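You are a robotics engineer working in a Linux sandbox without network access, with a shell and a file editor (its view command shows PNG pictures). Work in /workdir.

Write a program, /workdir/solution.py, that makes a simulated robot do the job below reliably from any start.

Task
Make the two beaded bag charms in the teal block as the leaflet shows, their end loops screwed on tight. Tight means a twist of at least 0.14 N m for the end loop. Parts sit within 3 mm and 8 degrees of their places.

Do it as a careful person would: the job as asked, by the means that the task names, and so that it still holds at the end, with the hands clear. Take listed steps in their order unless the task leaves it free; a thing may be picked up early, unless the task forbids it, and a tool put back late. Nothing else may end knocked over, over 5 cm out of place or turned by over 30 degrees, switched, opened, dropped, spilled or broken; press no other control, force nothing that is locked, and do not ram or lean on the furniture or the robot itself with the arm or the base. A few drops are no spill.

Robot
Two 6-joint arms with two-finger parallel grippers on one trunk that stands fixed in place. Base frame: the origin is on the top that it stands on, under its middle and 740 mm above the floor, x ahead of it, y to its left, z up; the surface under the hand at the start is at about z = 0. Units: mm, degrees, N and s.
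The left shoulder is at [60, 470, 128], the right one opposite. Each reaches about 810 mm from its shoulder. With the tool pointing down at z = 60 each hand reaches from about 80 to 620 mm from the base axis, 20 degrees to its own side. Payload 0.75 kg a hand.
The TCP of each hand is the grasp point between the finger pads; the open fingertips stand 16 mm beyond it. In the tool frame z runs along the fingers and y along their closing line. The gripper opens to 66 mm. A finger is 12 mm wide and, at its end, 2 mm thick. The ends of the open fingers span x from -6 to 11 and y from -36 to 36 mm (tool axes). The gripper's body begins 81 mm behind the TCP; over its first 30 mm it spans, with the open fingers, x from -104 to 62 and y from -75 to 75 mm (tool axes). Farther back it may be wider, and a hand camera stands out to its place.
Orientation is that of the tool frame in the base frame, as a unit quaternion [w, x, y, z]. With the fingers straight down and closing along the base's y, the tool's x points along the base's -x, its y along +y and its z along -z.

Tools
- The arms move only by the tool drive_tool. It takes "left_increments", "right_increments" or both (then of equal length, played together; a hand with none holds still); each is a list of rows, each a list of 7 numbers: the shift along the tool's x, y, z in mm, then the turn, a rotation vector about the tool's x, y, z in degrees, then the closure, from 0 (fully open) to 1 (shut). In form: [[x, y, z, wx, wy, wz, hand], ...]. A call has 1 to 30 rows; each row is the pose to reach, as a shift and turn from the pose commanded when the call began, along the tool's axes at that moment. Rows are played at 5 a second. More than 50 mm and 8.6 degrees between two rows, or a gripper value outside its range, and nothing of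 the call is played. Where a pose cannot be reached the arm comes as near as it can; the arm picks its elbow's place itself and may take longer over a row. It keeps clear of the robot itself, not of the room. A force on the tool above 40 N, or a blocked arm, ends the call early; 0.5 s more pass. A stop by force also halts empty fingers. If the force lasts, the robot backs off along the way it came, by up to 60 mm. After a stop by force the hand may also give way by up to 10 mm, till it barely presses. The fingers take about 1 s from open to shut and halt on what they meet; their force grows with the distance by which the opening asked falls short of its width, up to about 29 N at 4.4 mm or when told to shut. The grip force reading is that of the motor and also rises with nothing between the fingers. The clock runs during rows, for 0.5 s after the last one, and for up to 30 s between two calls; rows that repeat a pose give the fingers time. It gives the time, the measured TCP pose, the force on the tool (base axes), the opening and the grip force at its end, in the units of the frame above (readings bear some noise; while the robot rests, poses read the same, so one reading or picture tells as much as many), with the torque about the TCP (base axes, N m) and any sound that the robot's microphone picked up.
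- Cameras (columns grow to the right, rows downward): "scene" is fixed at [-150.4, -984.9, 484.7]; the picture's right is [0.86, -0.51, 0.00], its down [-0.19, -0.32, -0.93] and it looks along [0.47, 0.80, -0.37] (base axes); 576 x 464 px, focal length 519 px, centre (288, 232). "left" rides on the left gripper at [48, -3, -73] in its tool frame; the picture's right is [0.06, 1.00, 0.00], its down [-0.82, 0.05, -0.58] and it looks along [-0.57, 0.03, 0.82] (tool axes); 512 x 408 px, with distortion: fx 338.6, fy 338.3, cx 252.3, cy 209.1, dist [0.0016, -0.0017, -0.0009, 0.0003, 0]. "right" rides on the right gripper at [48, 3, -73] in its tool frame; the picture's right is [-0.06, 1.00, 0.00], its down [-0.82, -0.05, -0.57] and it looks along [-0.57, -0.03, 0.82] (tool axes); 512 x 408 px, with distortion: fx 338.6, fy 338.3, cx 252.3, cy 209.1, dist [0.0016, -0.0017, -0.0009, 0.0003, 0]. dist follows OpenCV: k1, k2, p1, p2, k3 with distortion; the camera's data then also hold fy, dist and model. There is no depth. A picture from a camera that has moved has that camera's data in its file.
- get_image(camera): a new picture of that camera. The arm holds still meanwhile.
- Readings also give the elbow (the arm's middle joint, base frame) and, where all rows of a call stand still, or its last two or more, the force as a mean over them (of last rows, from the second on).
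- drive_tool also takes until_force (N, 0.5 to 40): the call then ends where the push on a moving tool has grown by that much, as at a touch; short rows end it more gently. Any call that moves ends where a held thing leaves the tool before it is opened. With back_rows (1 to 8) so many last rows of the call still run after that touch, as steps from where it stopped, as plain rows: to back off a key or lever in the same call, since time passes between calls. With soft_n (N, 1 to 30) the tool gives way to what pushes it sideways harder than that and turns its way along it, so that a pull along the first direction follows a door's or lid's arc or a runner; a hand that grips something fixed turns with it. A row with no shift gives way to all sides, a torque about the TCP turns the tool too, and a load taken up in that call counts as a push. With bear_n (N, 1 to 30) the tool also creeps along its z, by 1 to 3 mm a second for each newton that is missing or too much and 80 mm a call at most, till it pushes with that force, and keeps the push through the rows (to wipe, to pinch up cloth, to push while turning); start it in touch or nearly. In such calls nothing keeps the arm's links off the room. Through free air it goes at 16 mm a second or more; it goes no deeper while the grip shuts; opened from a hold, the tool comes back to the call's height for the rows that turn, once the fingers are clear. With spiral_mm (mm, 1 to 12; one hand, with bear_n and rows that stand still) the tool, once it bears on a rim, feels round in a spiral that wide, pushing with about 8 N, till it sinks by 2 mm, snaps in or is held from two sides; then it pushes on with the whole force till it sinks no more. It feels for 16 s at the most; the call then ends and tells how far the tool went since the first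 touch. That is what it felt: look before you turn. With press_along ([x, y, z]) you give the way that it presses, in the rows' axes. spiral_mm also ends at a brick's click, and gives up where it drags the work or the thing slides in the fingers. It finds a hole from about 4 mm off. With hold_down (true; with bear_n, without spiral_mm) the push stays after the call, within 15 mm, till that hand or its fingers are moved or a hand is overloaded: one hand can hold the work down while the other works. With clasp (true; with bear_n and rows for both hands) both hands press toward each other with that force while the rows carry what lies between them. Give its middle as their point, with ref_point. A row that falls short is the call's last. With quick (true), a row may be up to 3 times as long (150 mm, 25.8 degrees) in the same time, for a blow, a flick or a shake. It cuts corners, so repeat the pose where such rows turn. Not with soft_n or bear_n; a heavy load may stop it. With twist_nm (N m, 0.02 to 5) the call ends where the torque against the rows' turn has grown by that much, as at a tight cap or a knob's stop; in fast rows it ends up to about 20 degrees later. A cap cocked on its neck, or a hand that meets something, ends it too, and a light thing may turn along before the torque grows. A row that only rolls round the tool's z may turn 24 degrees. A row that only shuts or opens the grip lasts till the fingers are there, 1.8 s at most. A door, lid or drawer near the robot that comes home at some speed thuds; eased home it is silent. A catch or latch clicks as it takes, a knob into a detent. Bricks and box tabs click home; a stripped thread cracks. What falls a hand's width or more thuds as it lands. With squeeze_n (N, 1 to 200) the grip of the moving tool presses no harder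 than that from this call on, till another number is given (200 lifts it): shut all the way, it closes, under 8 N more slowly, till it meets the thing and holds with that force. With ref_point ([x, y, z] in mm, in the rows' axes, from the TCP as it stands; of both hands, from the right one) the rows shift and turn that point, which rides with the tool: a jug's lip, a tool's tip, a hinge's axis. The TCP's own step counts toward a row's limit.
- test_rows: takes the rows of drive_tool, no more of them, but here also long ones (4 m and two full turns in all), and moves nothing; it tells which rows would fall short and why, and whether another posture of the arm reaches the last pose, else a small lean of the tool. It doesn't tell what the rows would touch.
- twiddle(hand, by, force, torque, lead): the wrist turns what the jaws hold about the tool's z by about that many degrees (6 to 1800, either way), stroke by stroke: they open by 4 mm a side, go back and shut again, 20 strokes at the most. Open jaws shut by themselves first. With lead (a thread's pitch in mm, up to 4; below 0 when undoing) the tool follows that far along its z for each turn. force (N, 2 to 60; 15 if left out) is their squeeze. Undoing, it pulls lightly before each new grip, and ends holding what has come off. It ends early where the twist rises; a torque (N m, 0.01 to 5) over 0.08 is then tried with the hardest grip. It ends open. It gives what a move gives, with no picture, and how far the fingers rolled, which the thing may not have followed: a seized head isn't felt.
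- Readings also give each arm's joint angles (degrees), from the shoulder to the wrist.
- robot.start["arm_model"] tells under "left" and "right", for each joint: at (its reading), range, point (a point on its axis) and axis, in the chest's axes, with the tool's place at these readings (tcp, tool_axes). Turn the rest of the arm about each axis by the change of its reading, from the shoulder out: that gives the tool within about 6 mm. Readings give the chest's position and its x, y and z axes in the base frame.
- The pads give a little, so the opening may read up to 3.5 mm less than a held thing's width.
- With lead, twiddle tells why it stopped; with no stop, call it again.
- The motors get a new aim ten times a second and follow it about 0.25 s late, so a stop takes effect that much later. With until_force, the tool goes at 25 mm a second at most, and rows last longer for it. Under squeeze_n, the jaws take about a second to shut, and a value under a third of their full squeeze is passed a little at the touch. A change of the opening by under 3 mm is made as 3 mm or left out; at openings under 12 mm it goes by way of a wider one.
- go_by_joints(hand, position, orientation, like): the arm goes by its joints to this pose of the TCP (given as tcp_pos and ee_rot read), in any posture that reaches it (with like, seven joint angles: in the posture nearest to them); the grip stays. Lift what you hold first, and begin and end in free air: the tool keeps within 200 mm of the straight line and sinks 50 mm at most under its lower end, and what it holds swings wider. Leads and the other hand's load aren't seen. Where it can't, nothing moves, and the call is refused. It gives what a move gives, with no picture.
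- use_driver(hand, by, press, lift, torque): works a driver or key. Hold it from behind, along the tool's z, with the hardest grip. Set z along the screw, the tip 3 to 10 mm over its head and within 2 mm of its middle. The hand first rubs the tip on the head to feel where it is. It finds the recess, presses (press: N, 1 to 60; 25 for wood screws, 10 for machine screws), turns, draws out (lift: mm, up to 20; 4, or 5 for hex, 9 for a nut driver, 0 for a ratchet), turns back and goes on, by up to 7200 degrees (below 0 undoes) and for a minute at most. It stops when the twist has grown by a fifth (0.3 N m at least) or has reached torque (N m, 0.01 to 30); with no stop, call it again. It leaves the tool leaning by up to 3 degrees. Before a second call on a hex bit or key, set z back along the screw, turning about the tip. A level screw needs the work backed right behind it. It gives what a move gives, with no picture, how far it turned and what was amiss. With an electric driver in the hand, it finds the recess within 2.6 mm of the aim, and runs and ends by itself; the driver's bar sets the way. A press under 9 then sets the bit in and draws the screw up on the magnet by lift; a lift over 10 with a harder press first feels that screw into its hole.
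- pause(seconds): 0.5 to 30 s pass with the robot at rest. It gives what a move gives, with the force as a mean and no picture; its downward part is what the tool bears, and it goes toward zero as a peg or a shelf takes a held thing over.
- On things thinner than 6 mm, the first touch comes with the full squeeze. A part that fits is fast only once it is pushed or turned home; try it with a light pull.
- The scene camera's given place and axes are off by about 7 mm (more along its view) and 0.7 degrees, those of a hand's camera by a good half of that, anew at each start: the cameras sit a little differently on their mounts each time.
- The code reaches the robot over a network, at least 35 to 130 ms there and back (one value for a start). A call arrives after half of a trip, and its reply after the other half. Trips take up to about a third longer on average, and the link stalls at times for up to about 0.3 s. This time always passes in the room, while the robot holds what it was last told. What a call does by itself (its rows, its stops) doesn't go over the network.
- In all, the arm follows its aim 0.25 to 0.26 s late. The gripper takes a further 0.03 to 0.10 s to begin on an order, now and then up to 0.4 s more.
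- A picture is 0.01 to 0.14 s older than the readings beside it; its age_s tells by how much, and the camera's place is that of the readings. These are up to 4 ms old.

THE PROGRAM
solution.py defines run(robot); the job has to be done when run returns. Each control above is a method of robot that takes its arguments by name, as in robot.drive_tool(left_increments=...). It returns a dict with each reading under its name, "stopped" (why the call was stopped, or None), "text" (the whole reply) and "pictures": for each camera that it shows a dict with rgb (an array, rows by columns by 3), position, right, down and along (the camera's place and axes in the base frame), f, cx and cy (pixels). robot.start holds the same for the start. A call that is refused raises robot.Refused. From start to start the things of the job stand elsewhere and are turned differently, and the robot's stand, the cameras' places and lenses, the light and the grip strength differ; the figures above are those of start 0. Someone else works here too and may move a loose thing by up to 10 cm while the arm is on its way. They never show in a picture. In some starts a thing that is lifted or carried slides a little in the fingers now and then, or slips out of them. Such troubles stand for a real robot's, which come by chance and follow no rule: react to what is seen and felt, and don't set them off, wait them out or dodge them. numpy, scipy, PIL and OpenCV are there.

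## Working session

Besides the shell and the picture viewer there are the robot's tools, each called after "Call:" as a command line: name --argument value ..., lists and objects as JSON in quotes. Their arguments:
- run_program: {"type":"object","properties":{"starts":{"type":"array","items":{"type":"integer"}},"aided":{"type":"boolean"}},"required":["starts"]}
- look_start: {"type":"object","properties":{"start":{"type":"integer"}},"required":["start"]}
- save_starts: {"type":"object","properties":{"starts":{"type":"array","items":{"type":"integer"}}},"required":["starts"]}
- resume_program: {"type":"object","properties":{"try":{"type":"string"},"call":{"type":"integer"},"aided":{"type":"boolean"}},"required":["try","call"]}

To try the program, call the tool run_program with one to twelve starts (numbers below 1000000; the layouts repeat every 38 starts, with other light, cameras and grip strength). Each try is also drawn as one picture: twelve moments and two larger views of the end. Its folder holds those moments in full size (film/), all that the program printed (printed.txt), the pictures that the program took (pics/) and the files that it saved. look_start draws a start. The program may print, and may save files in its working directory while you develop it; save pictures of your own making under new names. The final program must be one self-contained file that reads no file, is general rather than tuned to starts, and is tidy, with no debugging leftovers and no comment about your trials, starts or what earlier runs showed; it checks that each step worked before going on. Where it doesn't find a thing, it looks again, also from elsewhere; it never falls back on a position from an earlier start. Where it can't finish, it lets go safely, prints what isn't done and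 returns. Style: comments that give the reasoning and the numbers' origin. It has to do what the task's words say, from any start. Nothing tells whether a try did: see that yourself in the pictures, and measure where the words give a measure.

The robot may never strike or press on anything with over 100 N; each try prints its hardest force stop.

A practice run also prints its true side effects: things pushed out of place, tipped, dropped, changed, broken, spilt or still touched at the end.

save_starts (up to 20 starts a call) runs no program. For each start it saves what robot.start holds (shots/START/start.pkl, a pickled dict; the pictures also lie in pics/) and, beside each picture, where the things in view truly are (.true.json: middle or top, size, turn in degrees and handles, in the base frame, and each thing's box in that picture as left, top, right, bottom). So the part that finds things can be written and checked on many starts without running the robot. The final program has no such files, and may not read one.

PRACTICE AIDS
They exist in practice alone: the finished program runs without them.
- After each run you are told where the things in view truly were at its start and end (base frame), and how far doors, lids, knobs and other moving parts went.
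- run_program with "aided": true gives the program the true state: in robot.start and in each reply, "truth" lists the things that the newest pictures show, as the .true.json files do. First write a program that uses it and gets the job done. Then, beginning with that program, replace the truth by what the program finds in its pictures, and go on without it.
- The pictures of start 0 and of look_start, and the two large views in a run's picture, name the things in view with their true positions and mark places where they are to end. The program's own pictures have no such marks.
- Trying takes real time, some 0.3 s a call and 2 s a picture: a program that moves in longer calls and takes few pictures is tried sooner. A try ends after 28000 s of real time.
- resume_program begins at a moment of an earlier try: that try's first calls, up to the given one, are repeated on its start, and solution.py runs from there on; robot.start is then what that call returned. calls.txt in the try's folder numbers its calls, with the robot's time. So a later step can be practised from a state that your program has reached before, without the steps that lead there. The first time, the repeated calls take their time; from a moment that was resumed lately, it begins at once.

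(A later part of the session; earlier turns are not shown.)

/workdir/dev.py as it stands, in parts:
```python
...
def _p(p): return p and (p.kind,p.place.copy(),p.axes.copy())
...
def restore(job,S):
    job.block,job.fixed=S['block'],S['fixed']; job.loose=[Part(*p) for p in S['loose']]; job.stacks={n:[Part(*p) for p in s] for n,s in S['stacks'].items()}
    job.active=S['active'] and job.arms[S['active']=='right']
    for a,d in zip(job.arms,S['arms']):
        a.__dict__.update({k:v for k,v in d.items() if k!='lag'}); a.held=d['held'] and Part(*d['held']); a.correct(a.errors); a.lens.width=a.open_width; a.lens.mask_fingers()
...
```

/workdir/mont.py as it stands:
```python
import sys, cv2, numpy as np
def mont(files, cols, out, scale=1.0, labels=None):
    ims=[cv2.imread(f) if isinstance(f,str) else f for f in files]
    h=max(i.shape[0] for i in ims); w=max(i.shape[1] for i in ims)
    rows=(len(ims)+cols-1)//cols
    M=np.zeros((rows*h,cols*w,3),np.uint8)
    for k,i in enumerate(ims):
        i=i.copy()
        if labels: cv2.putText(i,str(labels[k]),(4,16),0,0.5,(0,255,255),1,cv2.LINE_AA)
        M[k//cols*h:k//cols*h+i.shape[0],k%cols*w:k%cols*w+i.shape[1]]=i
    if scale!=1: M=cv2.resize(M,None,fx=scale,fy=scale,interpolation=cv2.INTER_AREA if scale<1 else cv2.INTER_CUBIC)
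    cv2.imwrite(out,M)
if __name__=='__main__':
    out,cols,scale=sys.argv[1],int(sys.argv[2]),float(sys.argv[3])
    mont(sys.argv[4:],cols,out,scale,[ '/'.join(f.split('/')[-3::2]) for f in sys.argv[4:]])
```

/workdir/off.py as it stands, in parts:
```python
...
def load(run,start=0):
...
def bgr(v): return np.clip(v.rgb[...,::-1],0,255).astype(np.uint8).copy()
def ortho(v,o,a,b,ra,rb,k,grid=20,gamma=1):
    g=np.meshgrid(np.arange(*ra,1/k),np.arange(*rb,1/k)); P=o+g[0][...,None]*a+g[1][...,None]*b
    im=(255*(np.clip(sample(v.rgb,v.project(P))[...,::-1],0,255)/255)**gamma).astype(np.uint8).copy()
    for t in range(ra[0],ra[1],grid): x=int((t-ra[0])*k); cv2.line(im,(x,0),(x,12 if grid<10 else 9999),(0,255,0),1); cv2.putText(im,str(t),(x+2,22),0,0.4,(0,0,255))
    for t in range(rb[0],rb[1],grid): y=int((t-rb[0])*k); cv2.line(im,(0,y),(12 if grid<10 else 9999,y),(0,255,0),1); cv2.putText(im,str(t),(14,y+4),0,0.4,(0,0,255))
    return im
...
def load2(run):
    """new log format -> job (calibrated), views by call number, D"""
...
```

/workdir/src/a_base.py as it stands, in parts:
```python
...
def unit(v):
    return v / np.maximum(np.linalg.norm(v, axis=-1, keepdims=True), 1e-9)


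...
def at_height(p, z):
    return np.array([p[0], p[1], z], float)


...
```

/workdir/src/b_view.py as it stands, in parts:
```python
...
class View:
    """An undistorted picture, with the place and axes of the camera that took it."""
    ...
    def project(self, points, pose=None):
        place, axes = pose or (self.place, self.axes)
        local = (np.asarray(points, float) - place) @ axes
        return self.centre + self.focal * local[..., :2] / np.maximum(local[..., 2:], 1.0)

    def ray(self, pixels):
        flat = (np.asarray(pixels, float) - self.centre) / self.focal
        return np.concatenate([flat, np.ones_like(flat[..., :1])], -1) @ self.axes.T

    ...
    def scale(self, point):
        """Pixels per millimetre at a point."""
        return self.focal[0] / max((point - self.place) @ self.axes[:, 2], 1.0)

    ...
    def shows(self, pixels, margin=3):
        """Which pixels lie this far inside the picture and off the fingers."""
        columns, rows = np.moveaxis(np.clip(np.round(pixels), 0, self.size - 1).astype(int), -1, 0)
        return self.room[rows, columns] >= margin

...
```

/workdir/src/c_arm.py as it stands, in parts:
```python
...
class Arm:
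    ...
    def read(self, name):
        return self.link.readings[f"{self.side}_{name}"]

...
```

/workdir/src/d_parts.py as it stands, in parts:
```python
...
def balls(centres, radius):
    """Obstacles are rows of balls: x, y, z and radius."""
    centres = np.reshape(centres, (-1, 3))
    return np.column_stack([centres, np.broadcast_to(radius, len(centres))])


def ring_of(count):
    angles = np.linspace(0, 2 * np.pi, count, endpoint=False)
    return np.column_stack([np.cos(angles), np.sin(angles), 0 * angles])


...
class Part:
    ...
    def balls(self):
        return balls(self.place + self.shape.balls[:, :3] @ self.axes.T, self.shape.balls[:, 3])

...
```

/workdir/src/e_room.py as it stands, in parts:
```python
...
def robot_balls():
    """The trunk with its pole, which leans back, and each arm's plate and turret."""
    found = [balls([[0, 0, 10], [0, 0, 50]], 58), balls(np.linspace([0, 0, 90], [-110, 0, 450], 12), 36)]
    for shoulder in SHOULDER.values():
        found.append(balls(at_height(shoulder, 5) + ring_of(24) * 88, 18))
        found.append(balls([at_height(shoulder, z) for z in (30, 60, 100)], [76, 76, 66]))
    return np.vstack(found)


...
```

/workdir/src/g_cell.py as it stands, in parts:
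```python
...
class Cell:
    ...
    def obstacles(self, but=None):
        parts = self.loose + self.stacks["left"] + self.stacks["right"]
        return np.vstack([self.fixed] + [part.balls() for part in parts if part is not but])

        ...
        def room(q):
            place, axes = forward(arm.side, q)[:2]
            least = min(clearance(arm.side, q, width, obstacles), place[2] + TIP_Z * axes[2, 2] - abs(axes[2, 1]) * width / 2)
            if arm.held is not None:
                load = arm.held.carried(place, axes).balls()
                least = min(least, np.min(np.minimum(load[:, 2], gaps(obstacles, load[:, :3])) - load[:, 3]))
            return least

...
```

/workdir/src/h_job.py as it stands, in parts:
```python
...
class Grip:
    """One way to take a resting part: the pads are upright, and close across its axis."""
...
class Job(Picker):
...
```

Call:
run_program --starts '[20,25,26,27,28,29]' --aided true

```text
start 20: the program ran to its end; ended at 265 s after 163 calls; force stops 0; side effects: none; picture: runs/031_start20/film.png
truly, at the start (base frame, mm): charm bar middle [196.0, 126.0, 49.0], turned -72.0 degrees; round bead middle [206.0, 185.0, 9.0], turned 37.0 degrees; flat bead middle [189.0, -98.0, 5.0], turned -111.0 degrees; long bead middle [22.0, 145.0, 10.0], turned 52.0 degrees; flat bead middle [40.0, 63.0, 5.0], turned 93.0 degrees; faceted bead middle [204.0, 33.0, 8.0], turned -14.0 degrees; charm bar middle [44.0, -138.0, 49.0], turned -72.0 degrees; faceted bead middle [112.0, -91.0, 8.0], turned 116.0 degrees; flat bead middle [77.0, 290.0, 5.0], turned 48.0 degrees; round bead middle [24.0, 204.0, 9.0], turned -140.0 degrees; flat bead middle [97.0, -138.0, 5.0], turned 6.0 degrees; long bead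 middle [253.0, 62.0, 10.0], turned -84.0 degrees; end loop middle [187.0, 268.0, 8.0], turned 51.0 degrees; end loop middle [87.0, -209.0, 8.0], turned -15.0 degrees; bead pattern card middle [348.0, -325.0, 133.0], turned -92.0 degrees; leaflet middle [404.0, 150.0, 133.0], turned -89.0 degrees
truly, at the end (base frame, mm): charm bar middle [110.0, 102.0, 63.0], turned -90.0 degrees; round bead middle [109.0, 103.0, 43.0], turned 17.0 degrees; flat bead middle [110.0, 102.0, 57.0], turned -74.0 degrees; long bead middle [22.0, 145.0, 10.0], turned 52.0 degrees; flat bead middle [40.0, 63.0, 5.0], turned 93.0 degrees; faceted bead middle [204.0, 33.0, 8.0], turned -14.0 degrees; charm bar middle [110.0, 18.0, 63.0], turned -90.0 degrees; faceted bead middle [110.0, 18.0, 42.0], turned 66.0 degrees; flat bead middle [77.0, 290.0, 5.0], turned 48.0 degrees; round bead middle [24.0, 204.0, 9.0], turned -140.0 degrees; flat bead middle [97.0, -138.0, 5.0], turned 6.0 degrees; long bead middle [253.0, 62.0, 10.0], turned -84.0 degrees; end loop middle [187.0, 268.0, 8.0], turned 51.0 degrees; end loop middle [87.0, -209.0, 8.0], turned -15.0 degrees; bead pattern card middle [348.0, -325.0, 133.0], turned -92.0 degrees; leaflet middle [404.0, 150.0, 133.0], turned -89.0 degrees
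FAILED GiveUp('there is no way to move the black')
troubles: ['149 246 TROUBLE there is no way to move the black', '151 249 TROUBLE there is no way to move the black', '153 252 TROUBLE there is no way to move the black', '155 255 TROUBLE there is no way to move the black', '157 257 TROUBLE there is no way to move the black', '159 260 TROUBLE there is no way to move the black', '161 262 TROUBLE there is no way to move the black', '163 265 TROUBLE there is no way to move the black']

start 25: the program ran to its end; ended at 956 s after 628 calls; force stops 0; side effects: none; picture: runs/031_start25/film.png
truly, at the start (base frame, mm): charm bar middle [217.0, 148.0, 49.0], turned -76.0 degrees; round bead middle [336.0, -28.0, 9.0], turned 167.0 degrees; flat bead middle [107.0, -277.0, 5.0], turned -50.0 degrees; long bead middle [132.0, 30.0, 10.0], turned -154.0 degrees; flat bead middle [399.0, -249.0, 5.0], turned -163.0 degrees; faceted bead middle [68.0, -56.0, 8.0], turned 17.0 degrees; charm bar middle [331.0, -222.0, 49.0], turned -90.0 degrees; faceted bead middle [287.0, -200.0, 8.0], turned -66.0 degrees; flat bead middle [171.0, 123.0, 5.0], turned -106.0 degrees; round bead middle [378.0, 116.0, 9.0], turned -107.0 degrees; flat bead middle [428.0, 12.0, 5.0], turned -178.0 degrees; end loop middle [210.0, 243.0, 8.0], turned -13.0 degrees; end loop middle [185.0, -197.0, 8.0], turned -12.0 degrees; leaflet middle [563.0, 36.0, 133.0], turned -91.0 degrees; bead pattern card middle [456.0, -469.0, 133.0], turned -113.0 degrees
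truly, at the end (base frame, mm): charm bar middle [260.0, 2.0, 63.0], turned -92.0 degrees; round bead middle [260.0, 3.0, 43.0], turned 114.0 degrees; flat bead middle [261.0, -83.0, 80.0], turned -62.0 degrees; long bead middle [260.0, 3.0, 71.0], turned 158.0 degrees; flat bead middle [260.0, -83.0, 53.0], turned -143.0 degrees; faceted bead middle [260.0, 3.0, 97.0], turned -27.0 degrees; charm bar middle [260.0, -82.0, 63.0], turned -1.0 degrees; faceted bead middle [261.0, -82.0, 41.0], turned -20.0 degrees; flat bead middle [260.0, 3.0, 85.0], turned -110.0 degrees; round bead middle [260.0, -83.0, 67.0], turned 103.0 degrees; flat bead middle [260.0, 2.0, 56.0], turned -51.0 degrees; long bead middle [260.0, -83.0, 95.0], turned 123.0 degrees; end loop middle [261.0, 2.0, 121.0], turned 12.0 degrees; end loop middle [261.0, -83.0, 121.0], turned -45.0 degrees; bead pattern card middle [456.0, -469.0, 133.0], turned -113.0 degrees; oval stone middle [205.0, 560.0, 8.0], turned -65.0 degrees
done 628
troubles: []

start 26: the program ran to its end; ended at 913 s after 582 calls; force stops 0; side effects: none; picture: runs/031_start26/film.png
truly, at the start (base frame, mm): charm bar middle [413.0, 114.0, 49.0], turned -66.0 degrees; round bead middle [369.0, -30.0, 9.0], turned -92.0 degrees; flat bead middle [250.0, -212.0, 5.0], turned 55.0 degrees; long bead middle [191.0, 170.0, 10.0], turned 84.0 degrees; flat bead middle [117.0, -153.0, 5.0], turned -53.0 degrees; faceted bead middle [340.0, 131.0, 8.0], turned 44.0 degrees; charm bar middle [198.0, -121.0, 49.0], turned -90.0 degrees; faceted bead middle [378.0, -238.0, 8.0], turned 12.0 degrees; flat bead middle [27.0, 211.0, 5.0], turned -57.0 degrees; round bead middle [161.0, 71.0, 9.0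], turned 106.0 degrees; flat bead middle [380.0, -68.0, 5.0], turned 4.0 degrees; long bead middle [359.0, 39.0, 10.0], turned 175.0 degrees; end loop middle [307.0, 313.0, 8.0], turned 175.0 degrees; end loop middle [209.0, -163.0, 8.0], turned -61.0 degrees; bead pattern card middle [468.0, -424.0, 133.0], turned -114.0 degrees; display plan card middle [529.0, -830.0, 133.0], turned -90.0 degrees
truly, at the end (base frame, mm): charm bar middle [260.0, 52.0, 63.0], turned -93.0 degrees; round bead middle [260.0, 52.0, 43.0], turned -46.0 degrees; flat bead middle [260.0, -33.0, 80.0], turned 62.0 degrees; long bead middle [261.0, 52.0, 71.0], turned 79.0 degrees; flat bead middle [260.0, -32.0, 53.0], turned -60.0 degrees; faceted bead middle [260.0, 51.0, 97.0], turned 25.0 degrees; charm bar middle [260.0, -32.0, 63.0], turned -92.0 degrees; faceted bead middle [260.0, -32.0, 41.0], turned 66.0 degrees; flat bead middle [260.0, 52.0, 85.0], turned -42.0 degrees; round bead middle [260.0, -32.0, 67.0], turned 123.0 degrees; flat bead middle [259.0, 52.0, 56.0], turned 76.0 degrees; long bead middle [260.0, -32.0, 95.0], turned -163.0 degrees; end loop middle [261.0, 52.0, 121.0], turned 5.0 degrees; end loop middle [260.0, -33.0, 121.0], turned -56.0 degrees; bead pattern card middle [468.0, -424.0, 133.0], turned -114.0 degrees
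done 582
troubles: []

start 27: the program ran to its end; ended at 960 s after 654 calls; force stops 0; side effects: none; picture: runs/031_start27/film.png
truly, at the start (base frame, mm): charm bar middle [499.0, 64.0, 49.0], turned -139.0 degrees; round bead middle [327.0, 63.0, 9.0], turned 134.0 degrees; flat bead middle [471.0, -48.0, 5.0], turned -80.0 degrees; long bead middle [258.0, -62.0, 10.0], turned 88.0 degrees; flat bead middle [406.0, -304.0, 5.0], turned -74.0 degrees; faceted bead middle [414.0, 27.0, 8.0], turned -115.0 degrees; charm bar middle [358.0, -217.0, 49.0], turned -83.0 degrees; faceted bead middle [102.0, -236.0, 8.0], turned 59.0 degrees; flat bead middle [505.0, 17.0, 5.0], turned -164.0 degrees; round bead middle [322.0, 252.0, 9.0], turned -57.0 degrees; flat bead middle [532.0, -344.0, 5.0], turned 28.0 degrees; long bead middle [160.0, -255.0, 10.0], turned -68.0 degrees; end loop middle [165.0, 170.0, 8.0], turned 67.0 degrees; end loop middle [431.0, -171.0, 8.0], turned 126.0 degrees; leaflet middle [659.0, -83.0, 133.0], turned -88.0 degrees; oval stone middle [305.0, 510.0, 8.0], turned -65.0 degrees
truly, at the end (base frame, mm): charm bar middle [360.0, -48.0, 63.0], turned -2.0 degrees; flat bead middle [360.0, -132.0, 53.0], turned -61.0 degrees; faceted bead middle [360.0, -48.0, 97.0], turned -75.0 degrees; charm bar middle [360.0, -132.0, 63.0], turned -92.0 degrees; faceted bead middle [360.0, -132.0, 41.0], turned 28.0 degrees; round bead middle [360.0, -132.0, 67.0], turned -15.0 degrees; flat bead middle [360.0, -132.0, 80.0], turned 53.0 degrees; long bead middle [360.0, -132.0, 95.0], turned -94.0 degrees; end loop middle [359.0, -48.0, 121.0], turned -170.0 degrees; end loop middle [360.0, -133.0, 121.0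], turned -92.0 degrees; oval stone middle [305.0, 510.0, 8.0], turned -65.0 degrees; bead pattern card middle [573.0, -528.0, 133.0], turned -98.0 degrees
done 654
troubles: []

start 28: the program ran to its end; ended at 979 s after 639 calls; force stops 0; side effects: none; picture: runs/031_start28/film.png
truly, at the start (base frame, mm): charm bar middle [392.0, -61.0, 49.0], turned -65.0 degrees; round bead middle [186.0, 152.0, 9.0], turned -139.0 degrees; flat bead middle [315.0, -418.0, 5.0], turned -74.0 degrees; long bead middle [180.0, 28.0, 10.0], turned 127.0 degrees; flat bead middle [215.0, -414.0, 5.0], turned -3.0 degrees; faceted bead middle [334.0, 216.0, 8.0], turned 126.0 degrees; charm bar middle [300.0, -238.0, 49.0], turned -64.0 degrees; faceted bead middle [421.0, -276.0, 8.0], turned 32.0 degrees; flat bead middle [380.0, 90.0, 5.0], turned 62.0 degrees; round bead middle [248.0, 86.0, 9.0], turned 42.0 degrees; flat bead middle [259.0, -298.0, 5.0], turned 180.0 degrees; long bead middle [262.0, -418.0, 10.0], turned -32.0 degrees; end loop middle [195.0, 221.0, 8.0], turned -51.0 degrees; end loop middle [372.0, -177.0, 8.0], turned 163.0 degrees; leaflet middle [555.0, -63.0, 133.0], turned -90.0 degrees; bead pattern card middle [540.0, -458.0, 133.0], turned -80.0 degrees
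truly, at the end (base frame, mm): charm bar middle [260.0, -48.0, 63.0], turned -2.0 degrees; round bead middle [260.0, -48.0, 43.0], turned -51.0 degrees; flat bead middle [260.0, -132.0, 80.0], turned -87.0 degrees; long bead middle [260.0, -47.0, 71.0], turned 49.0 degrees; flat bead middle [260.0, -132.0, 53.0], turned 134.0 degrees; faceted bead middle [260.0, -48.0, 97.0], turned 180.0 degrees; charm bar middle [260.0, -132.0, 63.0], turned -92.0 degrees; faceted bead middle [260.0, -132.0, 41.0], turned -5.0 degrees; flat bead middle [260.0, -48.0, 85.0], turned 68.0 degrees; round bead middle [260.0, -133.0, 67.0], turned 107.0 degrees; flat bead middle [261.0, -48.0, 56.0], turned 139.0 degrees; long bead middle [260.0, -132.0, 95.0], turned 143.0 degrees; end loop middle [259.0, -48.0, 121.0], turned 154.0 degrees; end loop middle [260.0, -133.0, 121.0], turned -120.0 degrees; bead pattern card middle [540.0, -458.0, 133.0], turned -80.0 degrees
done 639
troubles: []

start 29: the program ran to its end; ended at 944 s after 614 calls; force stops 0; side effects: none; picture: runs/031_start29/film.png
truly, at the start (base frame, mm): charm bar middle [286.0, 48.0, 49.0], turned -88.0 degrees; round bead middle [82.0, 275.0, 9.0], turned 16.0 degrees; flat bead middle [218.0, -181.0, 5.0], turned -133.0 degrees; long bead middle [205.0, 269.0, 10.0], turned -113.0 degrees; flat bead middle [363.0, -206.0, 5.0], turned 158.0 degrees; faceted bead middle [22.0, 157.0, 8.0], turned -173.0 degrees; charm bar middle [161.0, -251.0, 49.0], turned -94.0 degrees; faceted bead middle [96.0, -294.0, 8.0], turned 77.0 degrees; flat bead middle [247.0, 96.0, 5.0], turned -64.0 degrees; round bead middle [354.0, 139.0, 9.0], turned -91.0 degrees; flat bead middle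 [145.0, -63.0, 5.0], turned -79.0 degrees; long bead middle [291.0, -8.0, 10.0], turned 99.0 degrees; end loop middle [332.0, 194.0, 8.0], turned 121.0 degrees; end loop middle [324.0, -163.0, 8.0], turned -101.0 degrees; leaflet middle [502.0, -44.0, 133.0], turned -87.0 degrees; round stone middle [220.0, 555.0, 8.0], turned -90.0 degrees
truly, at the end (base frame, mm): charm bar middle [210.0, 2.0, 63.0], turned -91.0 degrees; round bead middle [210.0, 2.0, 43.0], turned 33.0 degrees; long bead middle [210.0, 2.0, 71.0], turned -139.0 degrees; faceted bead middle [210.0, 2.0, 97.0], turned 179.0 degrees; flat bead middle [210.0, 2.0, 85.0], turned -90.0 degrees; flat bead middle [210.0, 2.0, 56.0], turned -102.0 degrees; end loop middle [211.0, 3.0, 121.0], turned 46.0 degrees; end loop middle [210.0, -83.0, 121.0], turned -96.0 degrees; bead pattern card middle [448.0, -475.0, 133.0], turned -55.0 degrees; round stone middle [220.0, 555.0, 8.0], turned -90.0 degrees; oval stone middle [155.0, 560.0, 8.0], turned -65.0 degrees; sign post middle [253.0, -783.0, 103.0], turned 90.0 degrees; sign post middle [205.0, -815.0, 103.0], turned 90.0 degrees
done 614
troubles: []
```

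```bash
cd /workdir; cat > z1.py <<'E'
from off import *
exec(open('dev.py').read().split('# ---- dev helpers')[1].split('_put=Job.put')[0].split('def _p(p)')[1].join(['def _p(p)','']))
job,V,D=load2('031_start20'); restore(job,D['end'])
print(job.block,[ (p.kind,p.place) for p in job.loose])
part=min([p for p in job.loose if p.kind=='black'],key=lambda p:p.place[0])
allobs=job.obstacles(part)
for name,obs in (('all',allobs),('robot',robot_balls()),('norobot',allobs[len(robot_balls()):])):
  print(name)
  for arm in job.arms:
    for lean in (0,15,-15,30,-30,45):
      r=[round(job.room(arm,g.p,g.R,part,obs)) for g in [Grip(arm,part,y,lean) for y in range(0,360,15)]]
      print(arm.side[0],'%3d'%lean,' '.join('%3d'%x if x>-50 else '  .' for x in r))
vs=[v for v in V.values() if v.shows(v.project(np.array([10.,30,20])),30)]
vs=sorted(vs,key=lambda v:-v.scale(np.array([10.,30,20])))[:8]
ims=[]
for v in vs:
    im=bgr(v)
    for z,r in ((0,58),(50,58),(0,45),(40,45)):
        for u in v.project(ring_of(40)*r+Z*z): cv2.circle(im,(int(u[0]),int(u[1])),1,(0,255,0) if r==58 else (0,0,255),-1)
    ims.append(im)
mont(ims,3,'tmp/k.png')
E
python z1.py
```

```text
[113.46  59.88   0.1 ] [('loop', array([180.86, 274.28,   8.  ])), ('black', array([43.27, 62.18,  4.5 ])), ('pink', array([207.76,  32.79,   7.5 ])), ('yellow', array([256.28,  62.63,  10.  ])), ('gold', array([ 100.17, -137.82,    4.5 ])), ('blue', array([ 27.88, 203.27,   9.  ])), ('black', array([ 80.62, 289.25,   4.5 ])), ('white', array([ 24.93, 145.6 ,  10.  ])), ('loop', array([  93.53, -197.48,    8.  ]))]
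all
l   0 -37 -24 -17 -21 -20 -21   . -32 -42 -40 -39 -42 -43 -31 -35   . -44 -25 -27 -39 -44 -40 -39 -42
l  15   . -40 -31 -39 -44   .   . -48 -48 -40 -36 -34 -25 -15 -26 -23 -26 -20  -9 -21 -32 -35 -38 -45
l -15 -22 -15 -16 -13  -3 -11   . -19 -29 -35 -38 -45   . -47   .   .   . -34 -43   . -48 -40 -36 -32
l  30   .   .   .   .   .   .   .   . -49 -39 -30 -22 -12 -15 -22 -13  -7 -14   .  -8 -18 -28 -36 -45
l -30 -14 -15 -25 -13 -13 -14   .  -8 -18 -27 -36 -45   .   .   .   .   .   .   .   . -49 -39 -30 -21
l  45   .   .   .   .   .   .   .   . -49 -35 -26 -15 -15 -15 -25 -15 -15 -14   .  -6  -9 -19 -31 -44
r   0 -37 -24 -17 -21 -20 -21 -20 -32 -42 -40 -39 -42 -43 -31 -35   . -44 -25   . -39 -44 -40 -39 -42
r  15   . -40 -31 -39 -44 -35 -36 -48 -48 -40 -36 -34 -25 -15 -26 -23 -26 -20   . -21 -32 -35 -38 -45
r -15 -22 -15 -16 -13  -3 -11  -8 -19 -29 -35 -38 -45   . -47   .   .   . -34   .   . -48 -40 -36 -32
r  30   .   .   .   .   . -45   .   . -49 -39 -30 -22 -12 -15 -22   .   .   .   .   .   .   .   .   .
r -30 -14 -15 -25   .   .   .   .   .   .   .   .   .   .   .   .   .   .   .   .   . -49 -39 -30 -21
r  45   .   .   .   .   .   .   .   . -49 -35 -26 -15 -15 -15   .   .   .   .   .   .   .   .   . -44
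robot
l   0 -37 -24 -17 -21 -20 -21   . -32 -42 -40 -39 -42 -43 -31 -35   . -44 -25 -27 -39 -44 -40 -39 -42
l  15   . -40 -31 -39 -44   .   . -48 -48 -40 -36 -34 -25 -15 -26 -23 -26 -20  -9 -21 -32 -35 -38 -45
l -15 -22 -12  -2   4   5   1   . -19 -29 -35 -38 -45   . -47   .   .   . -34 -43   . -48 -40 -36 -32
l  30   .   .   .   .   .   .   .   . -49 -39 -30 -22 -12  -3   2   8   5   3   .  -8 -18 -28 -36 -45
l -30 -11  -3   2   8  10   5   .  -8 -18 -27 -36 -45   .   .   .   .   .   .   .   . -49 -39 -30 -21
l  45   .   .   .   .   .   .   .   . -49 -35 -23 -12  -7  -3   3   9  10   5   .  -6  -9 -19 -31 -44
r   0 -37 -24 -17 -21 -20 -21 -20 -32 -42 -40 -39 -42 -43 -31 -35   . -44 -25   . -39 -44 -40 -39 -42
r  15   . -40 -31 -39 -44 -35 -36 -48 -48 -40 -36 -34 -25 -15 -26 -23 -26 -20   . -21 -32 -35 -38 -45
r -15 -22 -12  -2   .   .   .  -8 -19 -29 -35 -38 -45   . -47   .   .   . -34   .   . -48 -40 -36 -32
r  30   .   .   .   .   . -45   .   . -49 -39 -30 -22 -12  -3   .   .   .   .   .   .   .   .   .   .
r -30 -11  -3   .   .   .   .   .   .   .   .   .   .   .   .   .   .   .   .   .   . -49 -39 -30 -21
r  45   .   .   .   .   .   .   .   . -49 -35 -23 -12  -7  -3   .   .   .   .   .   .   .   .   . -44
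norobot
l   0   7  -5  -5  -4   2   2   .   0   1   0   6  11  19  11   5   2   1   1   2   0   1  -5  -5  -1
l  15  24  17  11   4   3   .   .  -3  -3  -3  -9  -1   6  -1  -6  -3  -3  -2  -8   0   2   4  11  17
l -15   0 -15 -16 -13  -3 -11   .   0   2   5   9  16  23  16   9   5   2   1  -8  -7  -2 -16 -14 -10
l  30  25  19  13   9   5   .   . -13  -9 -17 -20 -14  -5 -15 -22 -13  -7 -14   .   0   5   8  14  19
l -30 -14 -15 -25 -13 -13 -14   .   3   4   7  13  19  25  19  12   8   4   1  -8 -15 -15 -17 -26 -15
l  45  23  19  14  10   .   .   . -15 -13 -17 -26 -15 -15 -15 -25 -15 -15 -14   .   3   7  10   8  19
r   0   7  -5  -5  -4   2   2  -3   0   1   0   6  11  19  11   5   2   1   1   .   0   1  -5  -5  -1
r  15  24  17  11   4   3   1  -8  -3  -3  -3  -9  -1   6  -1  -6  -3  -3  -2   .   .   .   4  11  17
r -15   0 -15 -16 -13  -3 -11  -8   .   .   .   9  16  23  16   9   5   2   1   .  -7  -2 -16 -14 -10
r  30  25  19  13   9   5   1  -8 -13  -9 -17 -20 -14  -5 -15 -22   .   .   .   .   .   .   .   .  19
r -30 -14 -15 -25   .   .   .   .   .   .   .   .  19  25  19  12   8   4   1   . -15 -15 -17 -26 -15
r  45  23  19  14  10   6   3   .   . -13 -17 -26 -15 -15 -15   .   .   .   .   .   .   .   .   .   .
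```

View /workdir/tmp/k.png

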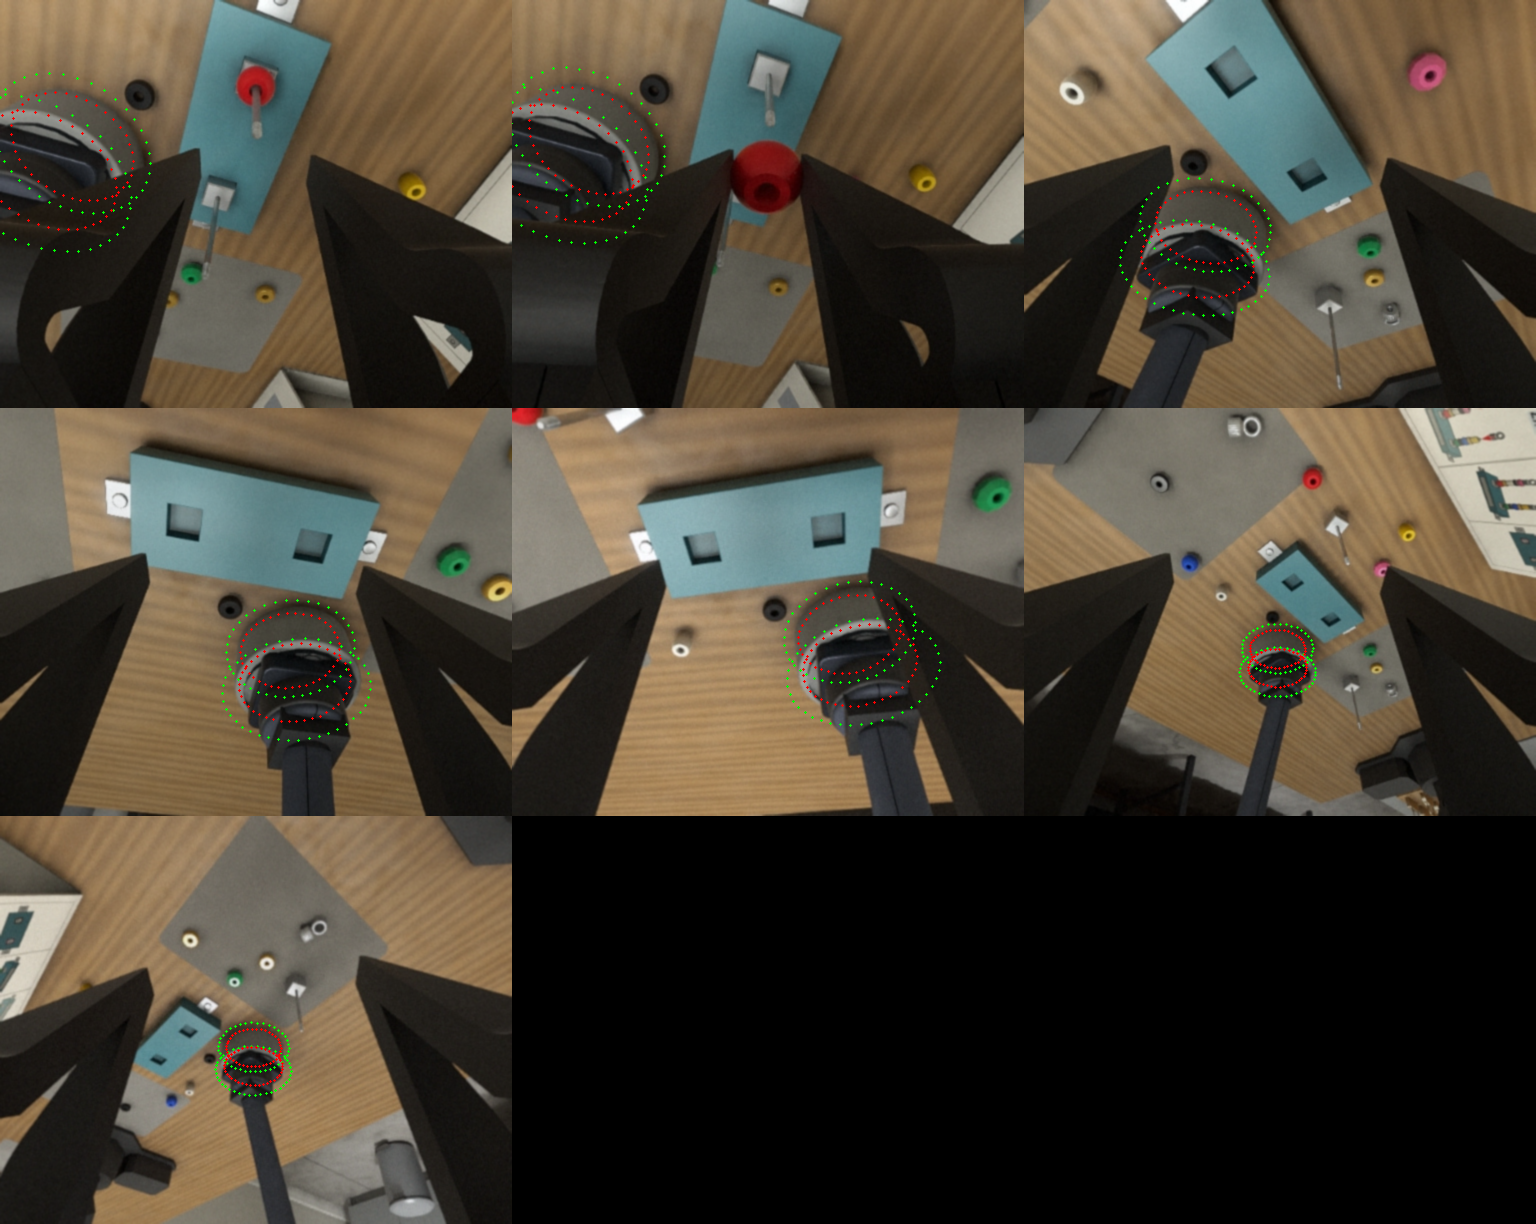

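```bash
cd /workdir; cat > z3.py <<'E'
from off import *
ims=[]
for s in (0,24,25,13,28,4):
    S=pickle.load(open(f'shots/{s}/start.pkl','rb')); v=View(S['pictures']['scene'])
    a=unit(np.cross(Z,at_height(v.place,0)))
    im=ortho(v,np.zeros(3),a,-Z,(-140,140),(-300,40),1.8,grid=20,gamma=0.6)
    for b in robot_balls()[:14]:
        u=v.project(b[:3]); ray=b[:3]-v.place; n=np.cross(a,Z); t=-(v.place@n)/(ray@n); P=v.place+t*ray
        cv2.circle(im,(int((P@a+140)*1.8),int((-P[2]+300)*1.8)),int(b[3]*t*1.8),(0,0,255),1)
    ims.append(im); print(s,v.place,a)
mont(ims,3,'tmp/k.png')
E
python z3.py
```

```text
0 [-150.4 -984.9  484.7] [ 0.99 -0.15  0.  ]
24 [-557.8  355.3  354.9] [-0.54 -0.84  0.  ]
25 [-415.2 -614.2  611.4] [ 0.83 -0.56  0.  ]
13 [-337.2  470.   484.2] [-0.81 -0.58  0.  ]
28 [-299.1  617.8  368.2] [-0.9  -0.44  0.  ]
4 [-474.8  436.3  511.8] [-0.68 -0.74  0.  ]
```

View /workdir/tmp/k.png

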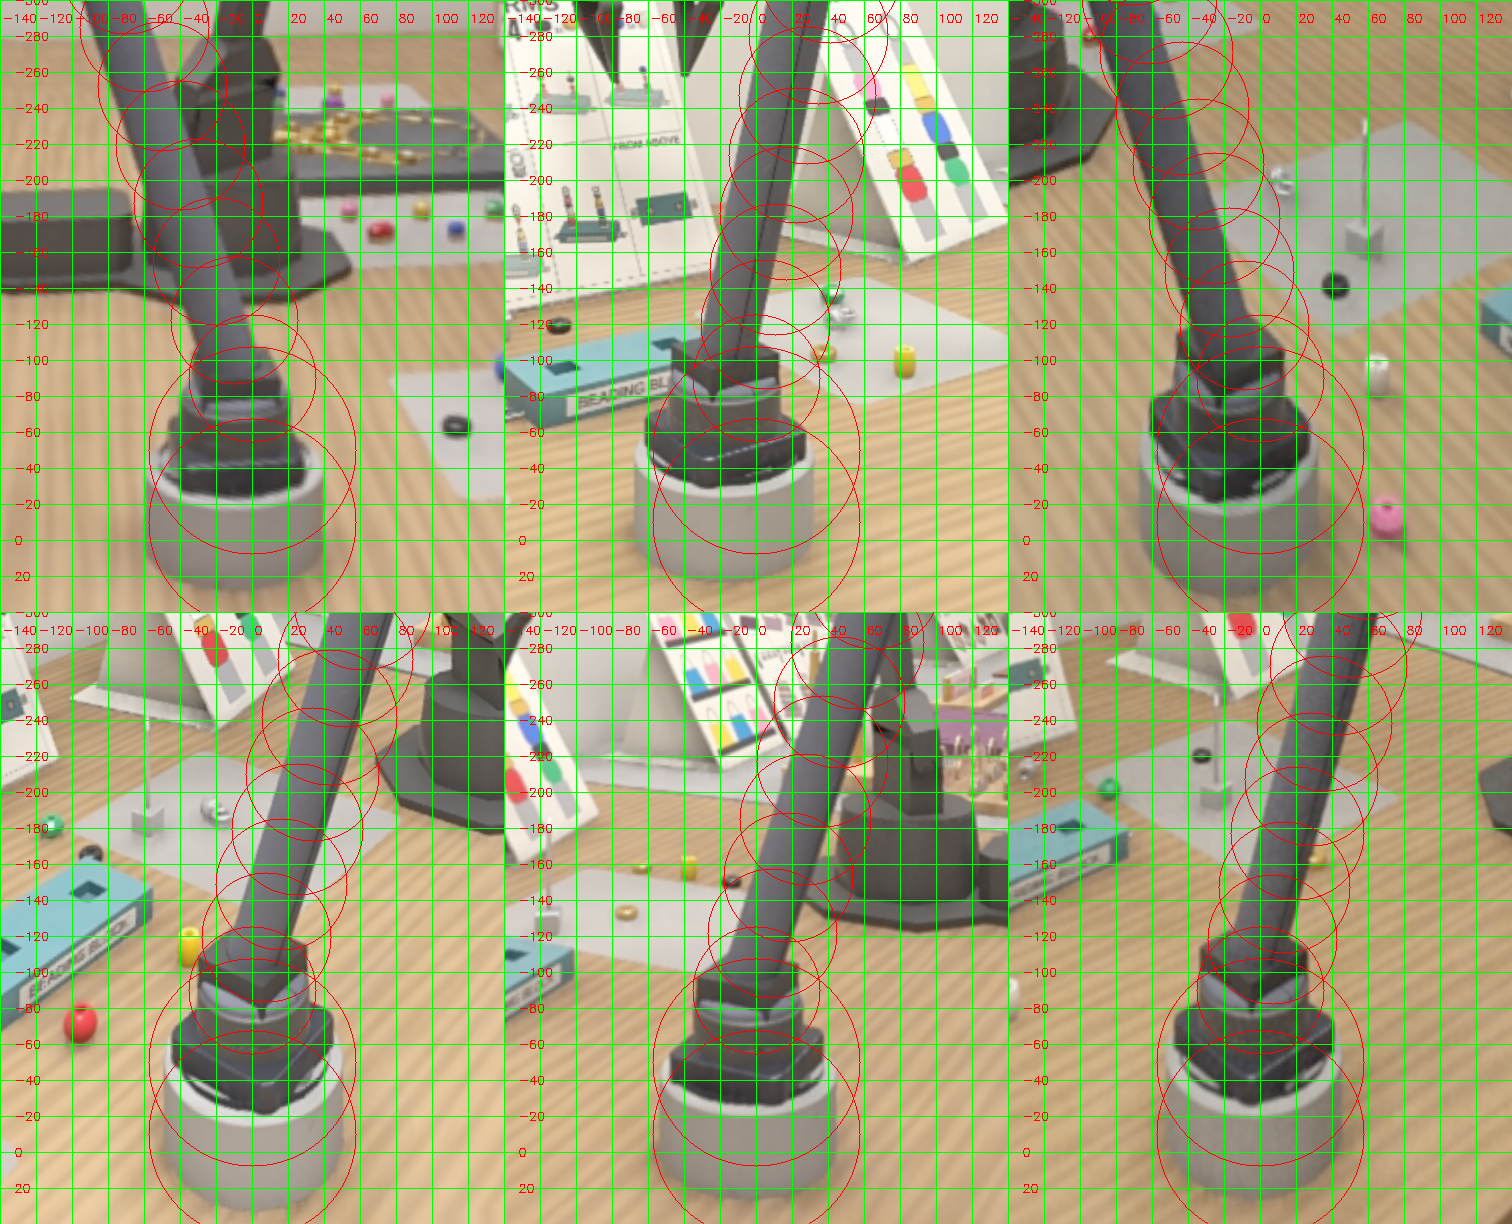

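```bash
cd /workdir; python - <<'E'
def sub(p,a,b):
    s=open(p).read(); assert s.count(a)==1,(p,a,s.count(a)); open(p,'w').write(s.replace(a,b))
sub('src/e_room.py','''    found = [balls([[0, 0, 10], [0, 0, 50]], 58), balls(np.linspace([0, 0, 90], [-110, 0, 450], 12), 36)]
''','''    found = [balls(ring_of(20) * (radius - 12) + Z * z, 13) for radius, z in ((50, 12), (50, 32), (45, 50), (31, 70), (31, 88))]
    found.append(balls(np.linspace([0, 0, 90], [-110, 0, 450], 24), 24))
''')
s=open('z1.py').read()
s=s.replace("allobs=job.obstacles(part)","job.fixed=np.vstack([robot_balls(),job.fixed[14+54:]]); allobs=job.obstacles(part); job.stacks={'left':[],'right':[]}; bare=job.obstacles(part)").replace("(('all',allobs),('robot',robot_balls()),('norobot',allobs[len(robot_balls()):]))","(('all',allobs),('bare',bare))")
s=s.replace('''    for z,r in ((0,58),(50,58),(0,45),(40,45)):
        for u in v.project(ring_of(40)*r+Z*z): cv2.circle(im,(int(u[0]),int(u[1])),1,(0,255,0) if r==58 else (0,0,255),-1)''','''    for z,r in ((0,50),(42,50),(62,45),(100,31)):
        for u in v.project(ring_of(40)*r+Z*z): cv2.circle(im,(int(u[0]),int(u[1])),1,(0,255,0),-1)
    for b in np.linspace([0, 0, 90], [-110, 0, 450], 24)[:12:2]:
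        u=v.project(b); cv2.circle(im,(int(u[0]),int(u[1])),int(24*v.scale(b)),(0,0,255),1)''').replace("for arm in job.arms:","for arm in job.arms[:1]:").replace("[:8]","[2:8]")
open('z1.py','w').write(s)
E
python z1.py | tail -14
```

```text
all
l   0 -15 -10 -13 -15 -15 -15   . -15 -19 -22 -22 -27 -20 -10 -24 -41 -32 -16  -8 -16 -26 -22 -22 -20
l  15 -26 -21 -16 -27 -32   .   . -26 -26 -21 -21 -14  -9  -3 -22 -20 -22  -7  -8  -7 -14 -21 -21 -27
l -15  -9 -15 -16 -13  -3 -11   .  -7 -14 -16 -21 -27 -29 -30 -41 -43 -40 -26 -26 -31 -26 -21 -16 -13
l  30 -30 -36 -41   . -41   .   . -33 -26 -21 -20 -14  -5 -15 -22 -13  -7 -14   .   0  -7 -12 -21 -27
l -30 -14 -15 -25 -13 -13 -14   .   0  -8 -12 -15 -23 -30 -36 -41   . -41 -29 -33 -33 -25 -18 -26 -15
l  45 -28 -36 -36   . -49   .   . -29 -26 -17 -26 -15 -15 -15 -25 -15 -15 -14   .   2  -1  -9 -13 -22
bare
l   0 -15 -10 -13 -15 -15 -15   . -15 -19 -22 -22 -27 -20 -10 -24 -41 -32 -16  -8 -16 -26 -22 -22 -20
l  15 -26 -21 -16 -27 -32   .   . -26 -26 -21 -21 -14  -9  -3 -22 -20 -22  -7   1  -7 -14 -21 -21 -27
l -15  -9  -2   1  -2  -3  -2   .  -7 -14 -16 -21 -27 -29 -30 -41 -43 -40 -26 -26 -31 -26 -21 -16 -13
l  30 -30 -36 -41   . -41   .   . -33 -26 -21 -12  -8  -2   0  -5  -7  -7  -7   .   1  -7 -12 -21 -27
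l -30  -4   1  -4  -6  -6  -5   .   0  -8 -12 -15 -23 -30 -36 -41   . -41 -29 -33 -33 -25 -18 -12  -8
l  45 -28 -36 -36   . -49   .   . -29 -26 -16 -10  -7  -7  -7 -11 -13 -13 -10   .   2  -1  -9 -13 -22
```

View /workdir/tmp/k.png

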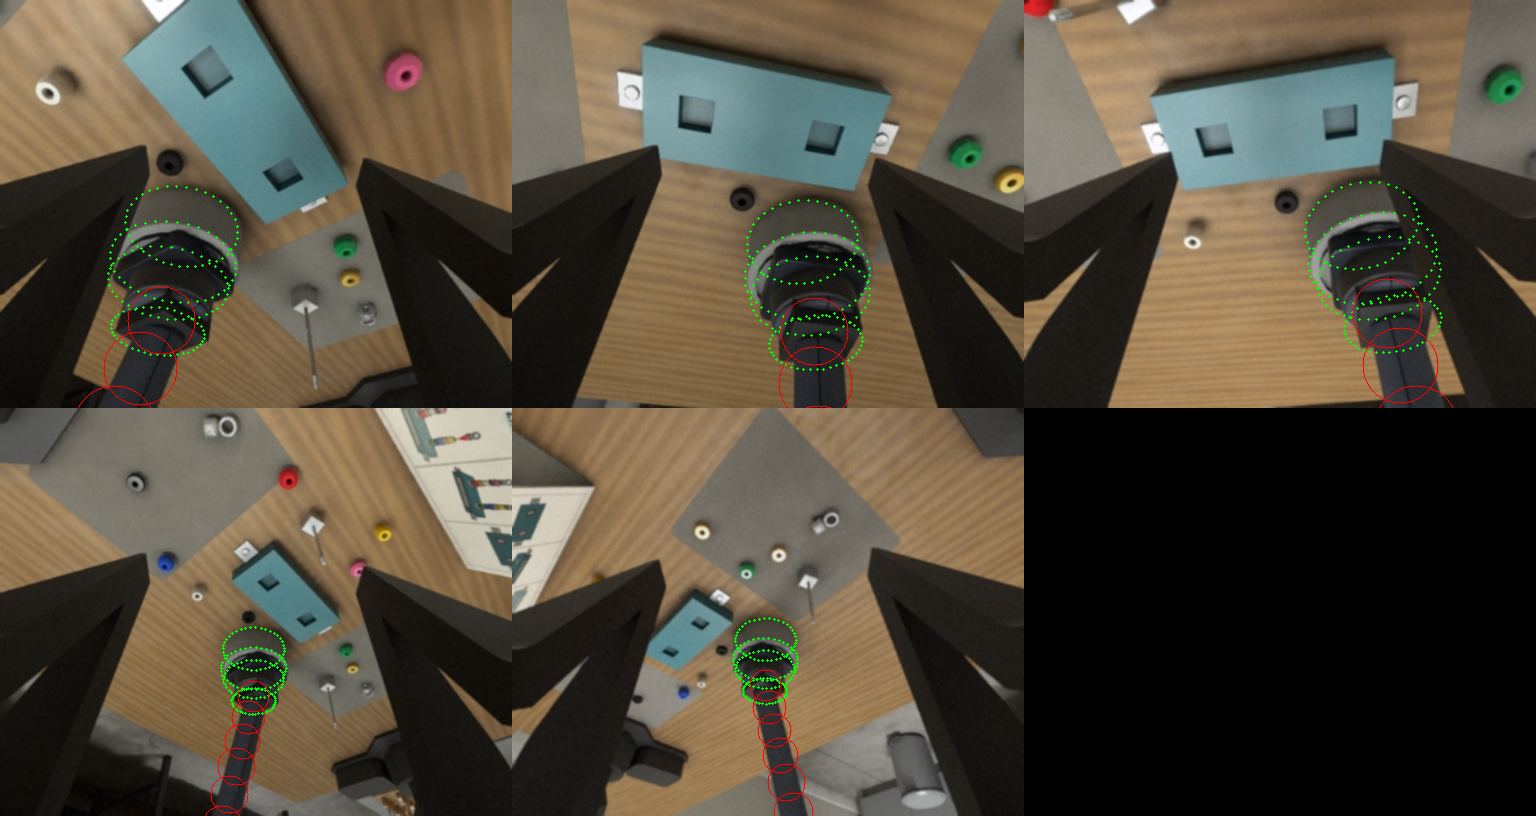

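```bash
cd /workdir; cat > z1.py <<'E'
import off
from off import *
exec(open('dev.py').read().split('# ---- dev helpers')[1].split('_put=Job.put')[0].split('def _p(p)')[1].join(['def _p(p)','']))
job,V,D=load2('031_start20'); restore(job,D['end'])
part=min([p for p in job.loose if p.kind=='black'],key=lambda p:p.place[0])
job.fixed=np.vstack([robot_balls(),job.fixed[14+54:]]); allobs=job.obstacles(part); job.loose=[p for p in job.loose if p.kind!='white']; bare=job.obstacles(part)
for name,obs,extra in (('all',allobs,7),('nowhite',bare,17),('nowhite',bare,7)):
  print(name,extra); off.opening_for=lambda part:part.shape.width+extra
  for arm in job.arms[:1]:
    for lean in (0,15,-15,30,-30,-40,45,52):
      r=[round(job.room(arm,g.p,g.R,part,obs)) for g in [Grip(arm,part,y,lean) for y in range(0,360,15)]]
      print(arm.side[0],'%3d'%lean,' '.join('%3d'%x if x>-50 else '  .' for x in r))
E
python z1.py
```

```text
all 7
l   0 -12  -9 -13 -15 -15 -15   . -13 -17 -22 -22 -27 -20 -10 -24 -41 -32 -16  -8 -16 -26 -22 -22 -20
l  15 -26 -19 -16 -27 -32   .   . -26 -26 -21 -21 -12  -8  -3 -22 -20 -22  -7  -8  -4 -11 -21 -21 -27
l -15  -8 -15 -16 -13  -1 -11   .  -5  -9 -13 -21 -27 -29 -30 -41 -43 -40 -26 -26 -31 -26 -21 -14 -11
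l  30 -30 -36 -41   . -41   .   . -33 -26 -21 -20 -14  -5 -15 -22 -13  -6 -13   .   0  -3  -7 -21 -27
l -30 -14 -15 -25 -13 -13 -13   .   1  -4  -7 -12 -23 -30 -36 -41   . -41 -29 -33 -33 -25 -17 -26 -14
l -40 -16 -15 -26 -15 -16   .   .   2  -1  -4  -9 -18 -26 -36 -32 -49 -45 -27 -33 -30 -22 -17 -27 -15
l  45 -28 -36 -36   . -49   .   . -29 -22 -17 -26 -14 -15 -15 -25 -15 -15 -14   .   6   1  -4  -9 -18
l  52 -25 -33 -32 -48   .   .   . -26 -22 -17 -23 -15 -22 -15 -22 -16 -22 -10   .   2   4  -3  -8 -18
nowhite 17
l   0 -15 -10 -13 -15 -15 -15   . -15 -19 -22 -22 -27 -20 -10 -24 -41 -32 -16  -8 -16 -26 -22 -22 -20
l  15 -26 -21 -16 -27 -32   .   . -26 -26 -21 -21 -14  -9  -3 -22 -20 -22  -7  -8  -7 -14 -21 -21 -27
l -15  -9 -15 -16 -13  -3 -11   .  -7 -14 -16 -21 -27 -29 -30 -41 -43 -40 -26 -26 -31 -26 -21 -16 -13
l  30 -30 -36 -41   . -41   .   . -33 -26 -21 -20 -14  -5 -15 -22 -13  -7 -14   .   0  -7 -12 -21 -27
l -30 -14 -15 -25 -13 -13 -14   .   0  -8 -12 -15 -23 -30 -36 -41   . -41 -29 -33 -33 -25 -18 -26 -15
l -40 -16 -15 -26 -15 -16   .   .   2  -4  -9 -14 -21 -27 -36 -32 -49 -45 -27 -33 -30 -25 -17 -27 -15
l  45 -28 -36 -36   . -49   .   . -29 -26 -17 -26 -15 -15 -15 -25 -15 -15 -14   .   2  -1  -9 -13 -22
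l  52 -25 -33 -32 -48   .   .   . -26 -26 -17 -23 -15 -22 -15 -22 -15 -22 -14   .   2   0  -7 -11 -22
nowhite 7
l   0 -12  -9 -13 -15 -15 -15   . -13 -17 -22 -22 -27 -20 -10 -24 -41 -32 -16  -8 -16 -26 -22 -22 -20
l  15 -26 -19 -16 -27 -32   .   . -26 -26 -21 -21 -12  -8  -3 -22 -20 -22  -7  -8  -4 -11 -21 -21 -27
l -15  -8 -15 -16 -13  -1 -11   .  -5  -9 -13 -21 -27 -29 -30 -41 -43 -40 -26 -26 -31 -26 -21 -14 -11
l  30 -30 -36 -41   . -41   .   . -33 -26 -21 -20 -14  -5 -15 -22 -13  -6 -13   .   0  -3  -7 -21 -27
l -30 -14 -15 -25 -13 -13 -13   .   1  -4  -7 -12 -23 -30 -36 -41   . -41 -29 -33 -33 -25 -17 -26 -14
l -40 -16 -15 -26 -15 -16   .   .   2  -1  -4  -9 -18 -26 -36 -32 -49 -45 -27 -33 -30 -22 -17 -27 -15
l  45 -28 -36 -36   . -49   .   . -29 -22 -17 -26 -14 -15 -15 -25 -15 -15 -14   .   6   1  -4  -9 -18
l  52 -25 -33 -32 -48   .   .   . -26 -22 -17 -23 -15 -22 -15 -22 -16 -22 -10   .   4   4  -3  -8 -18
```

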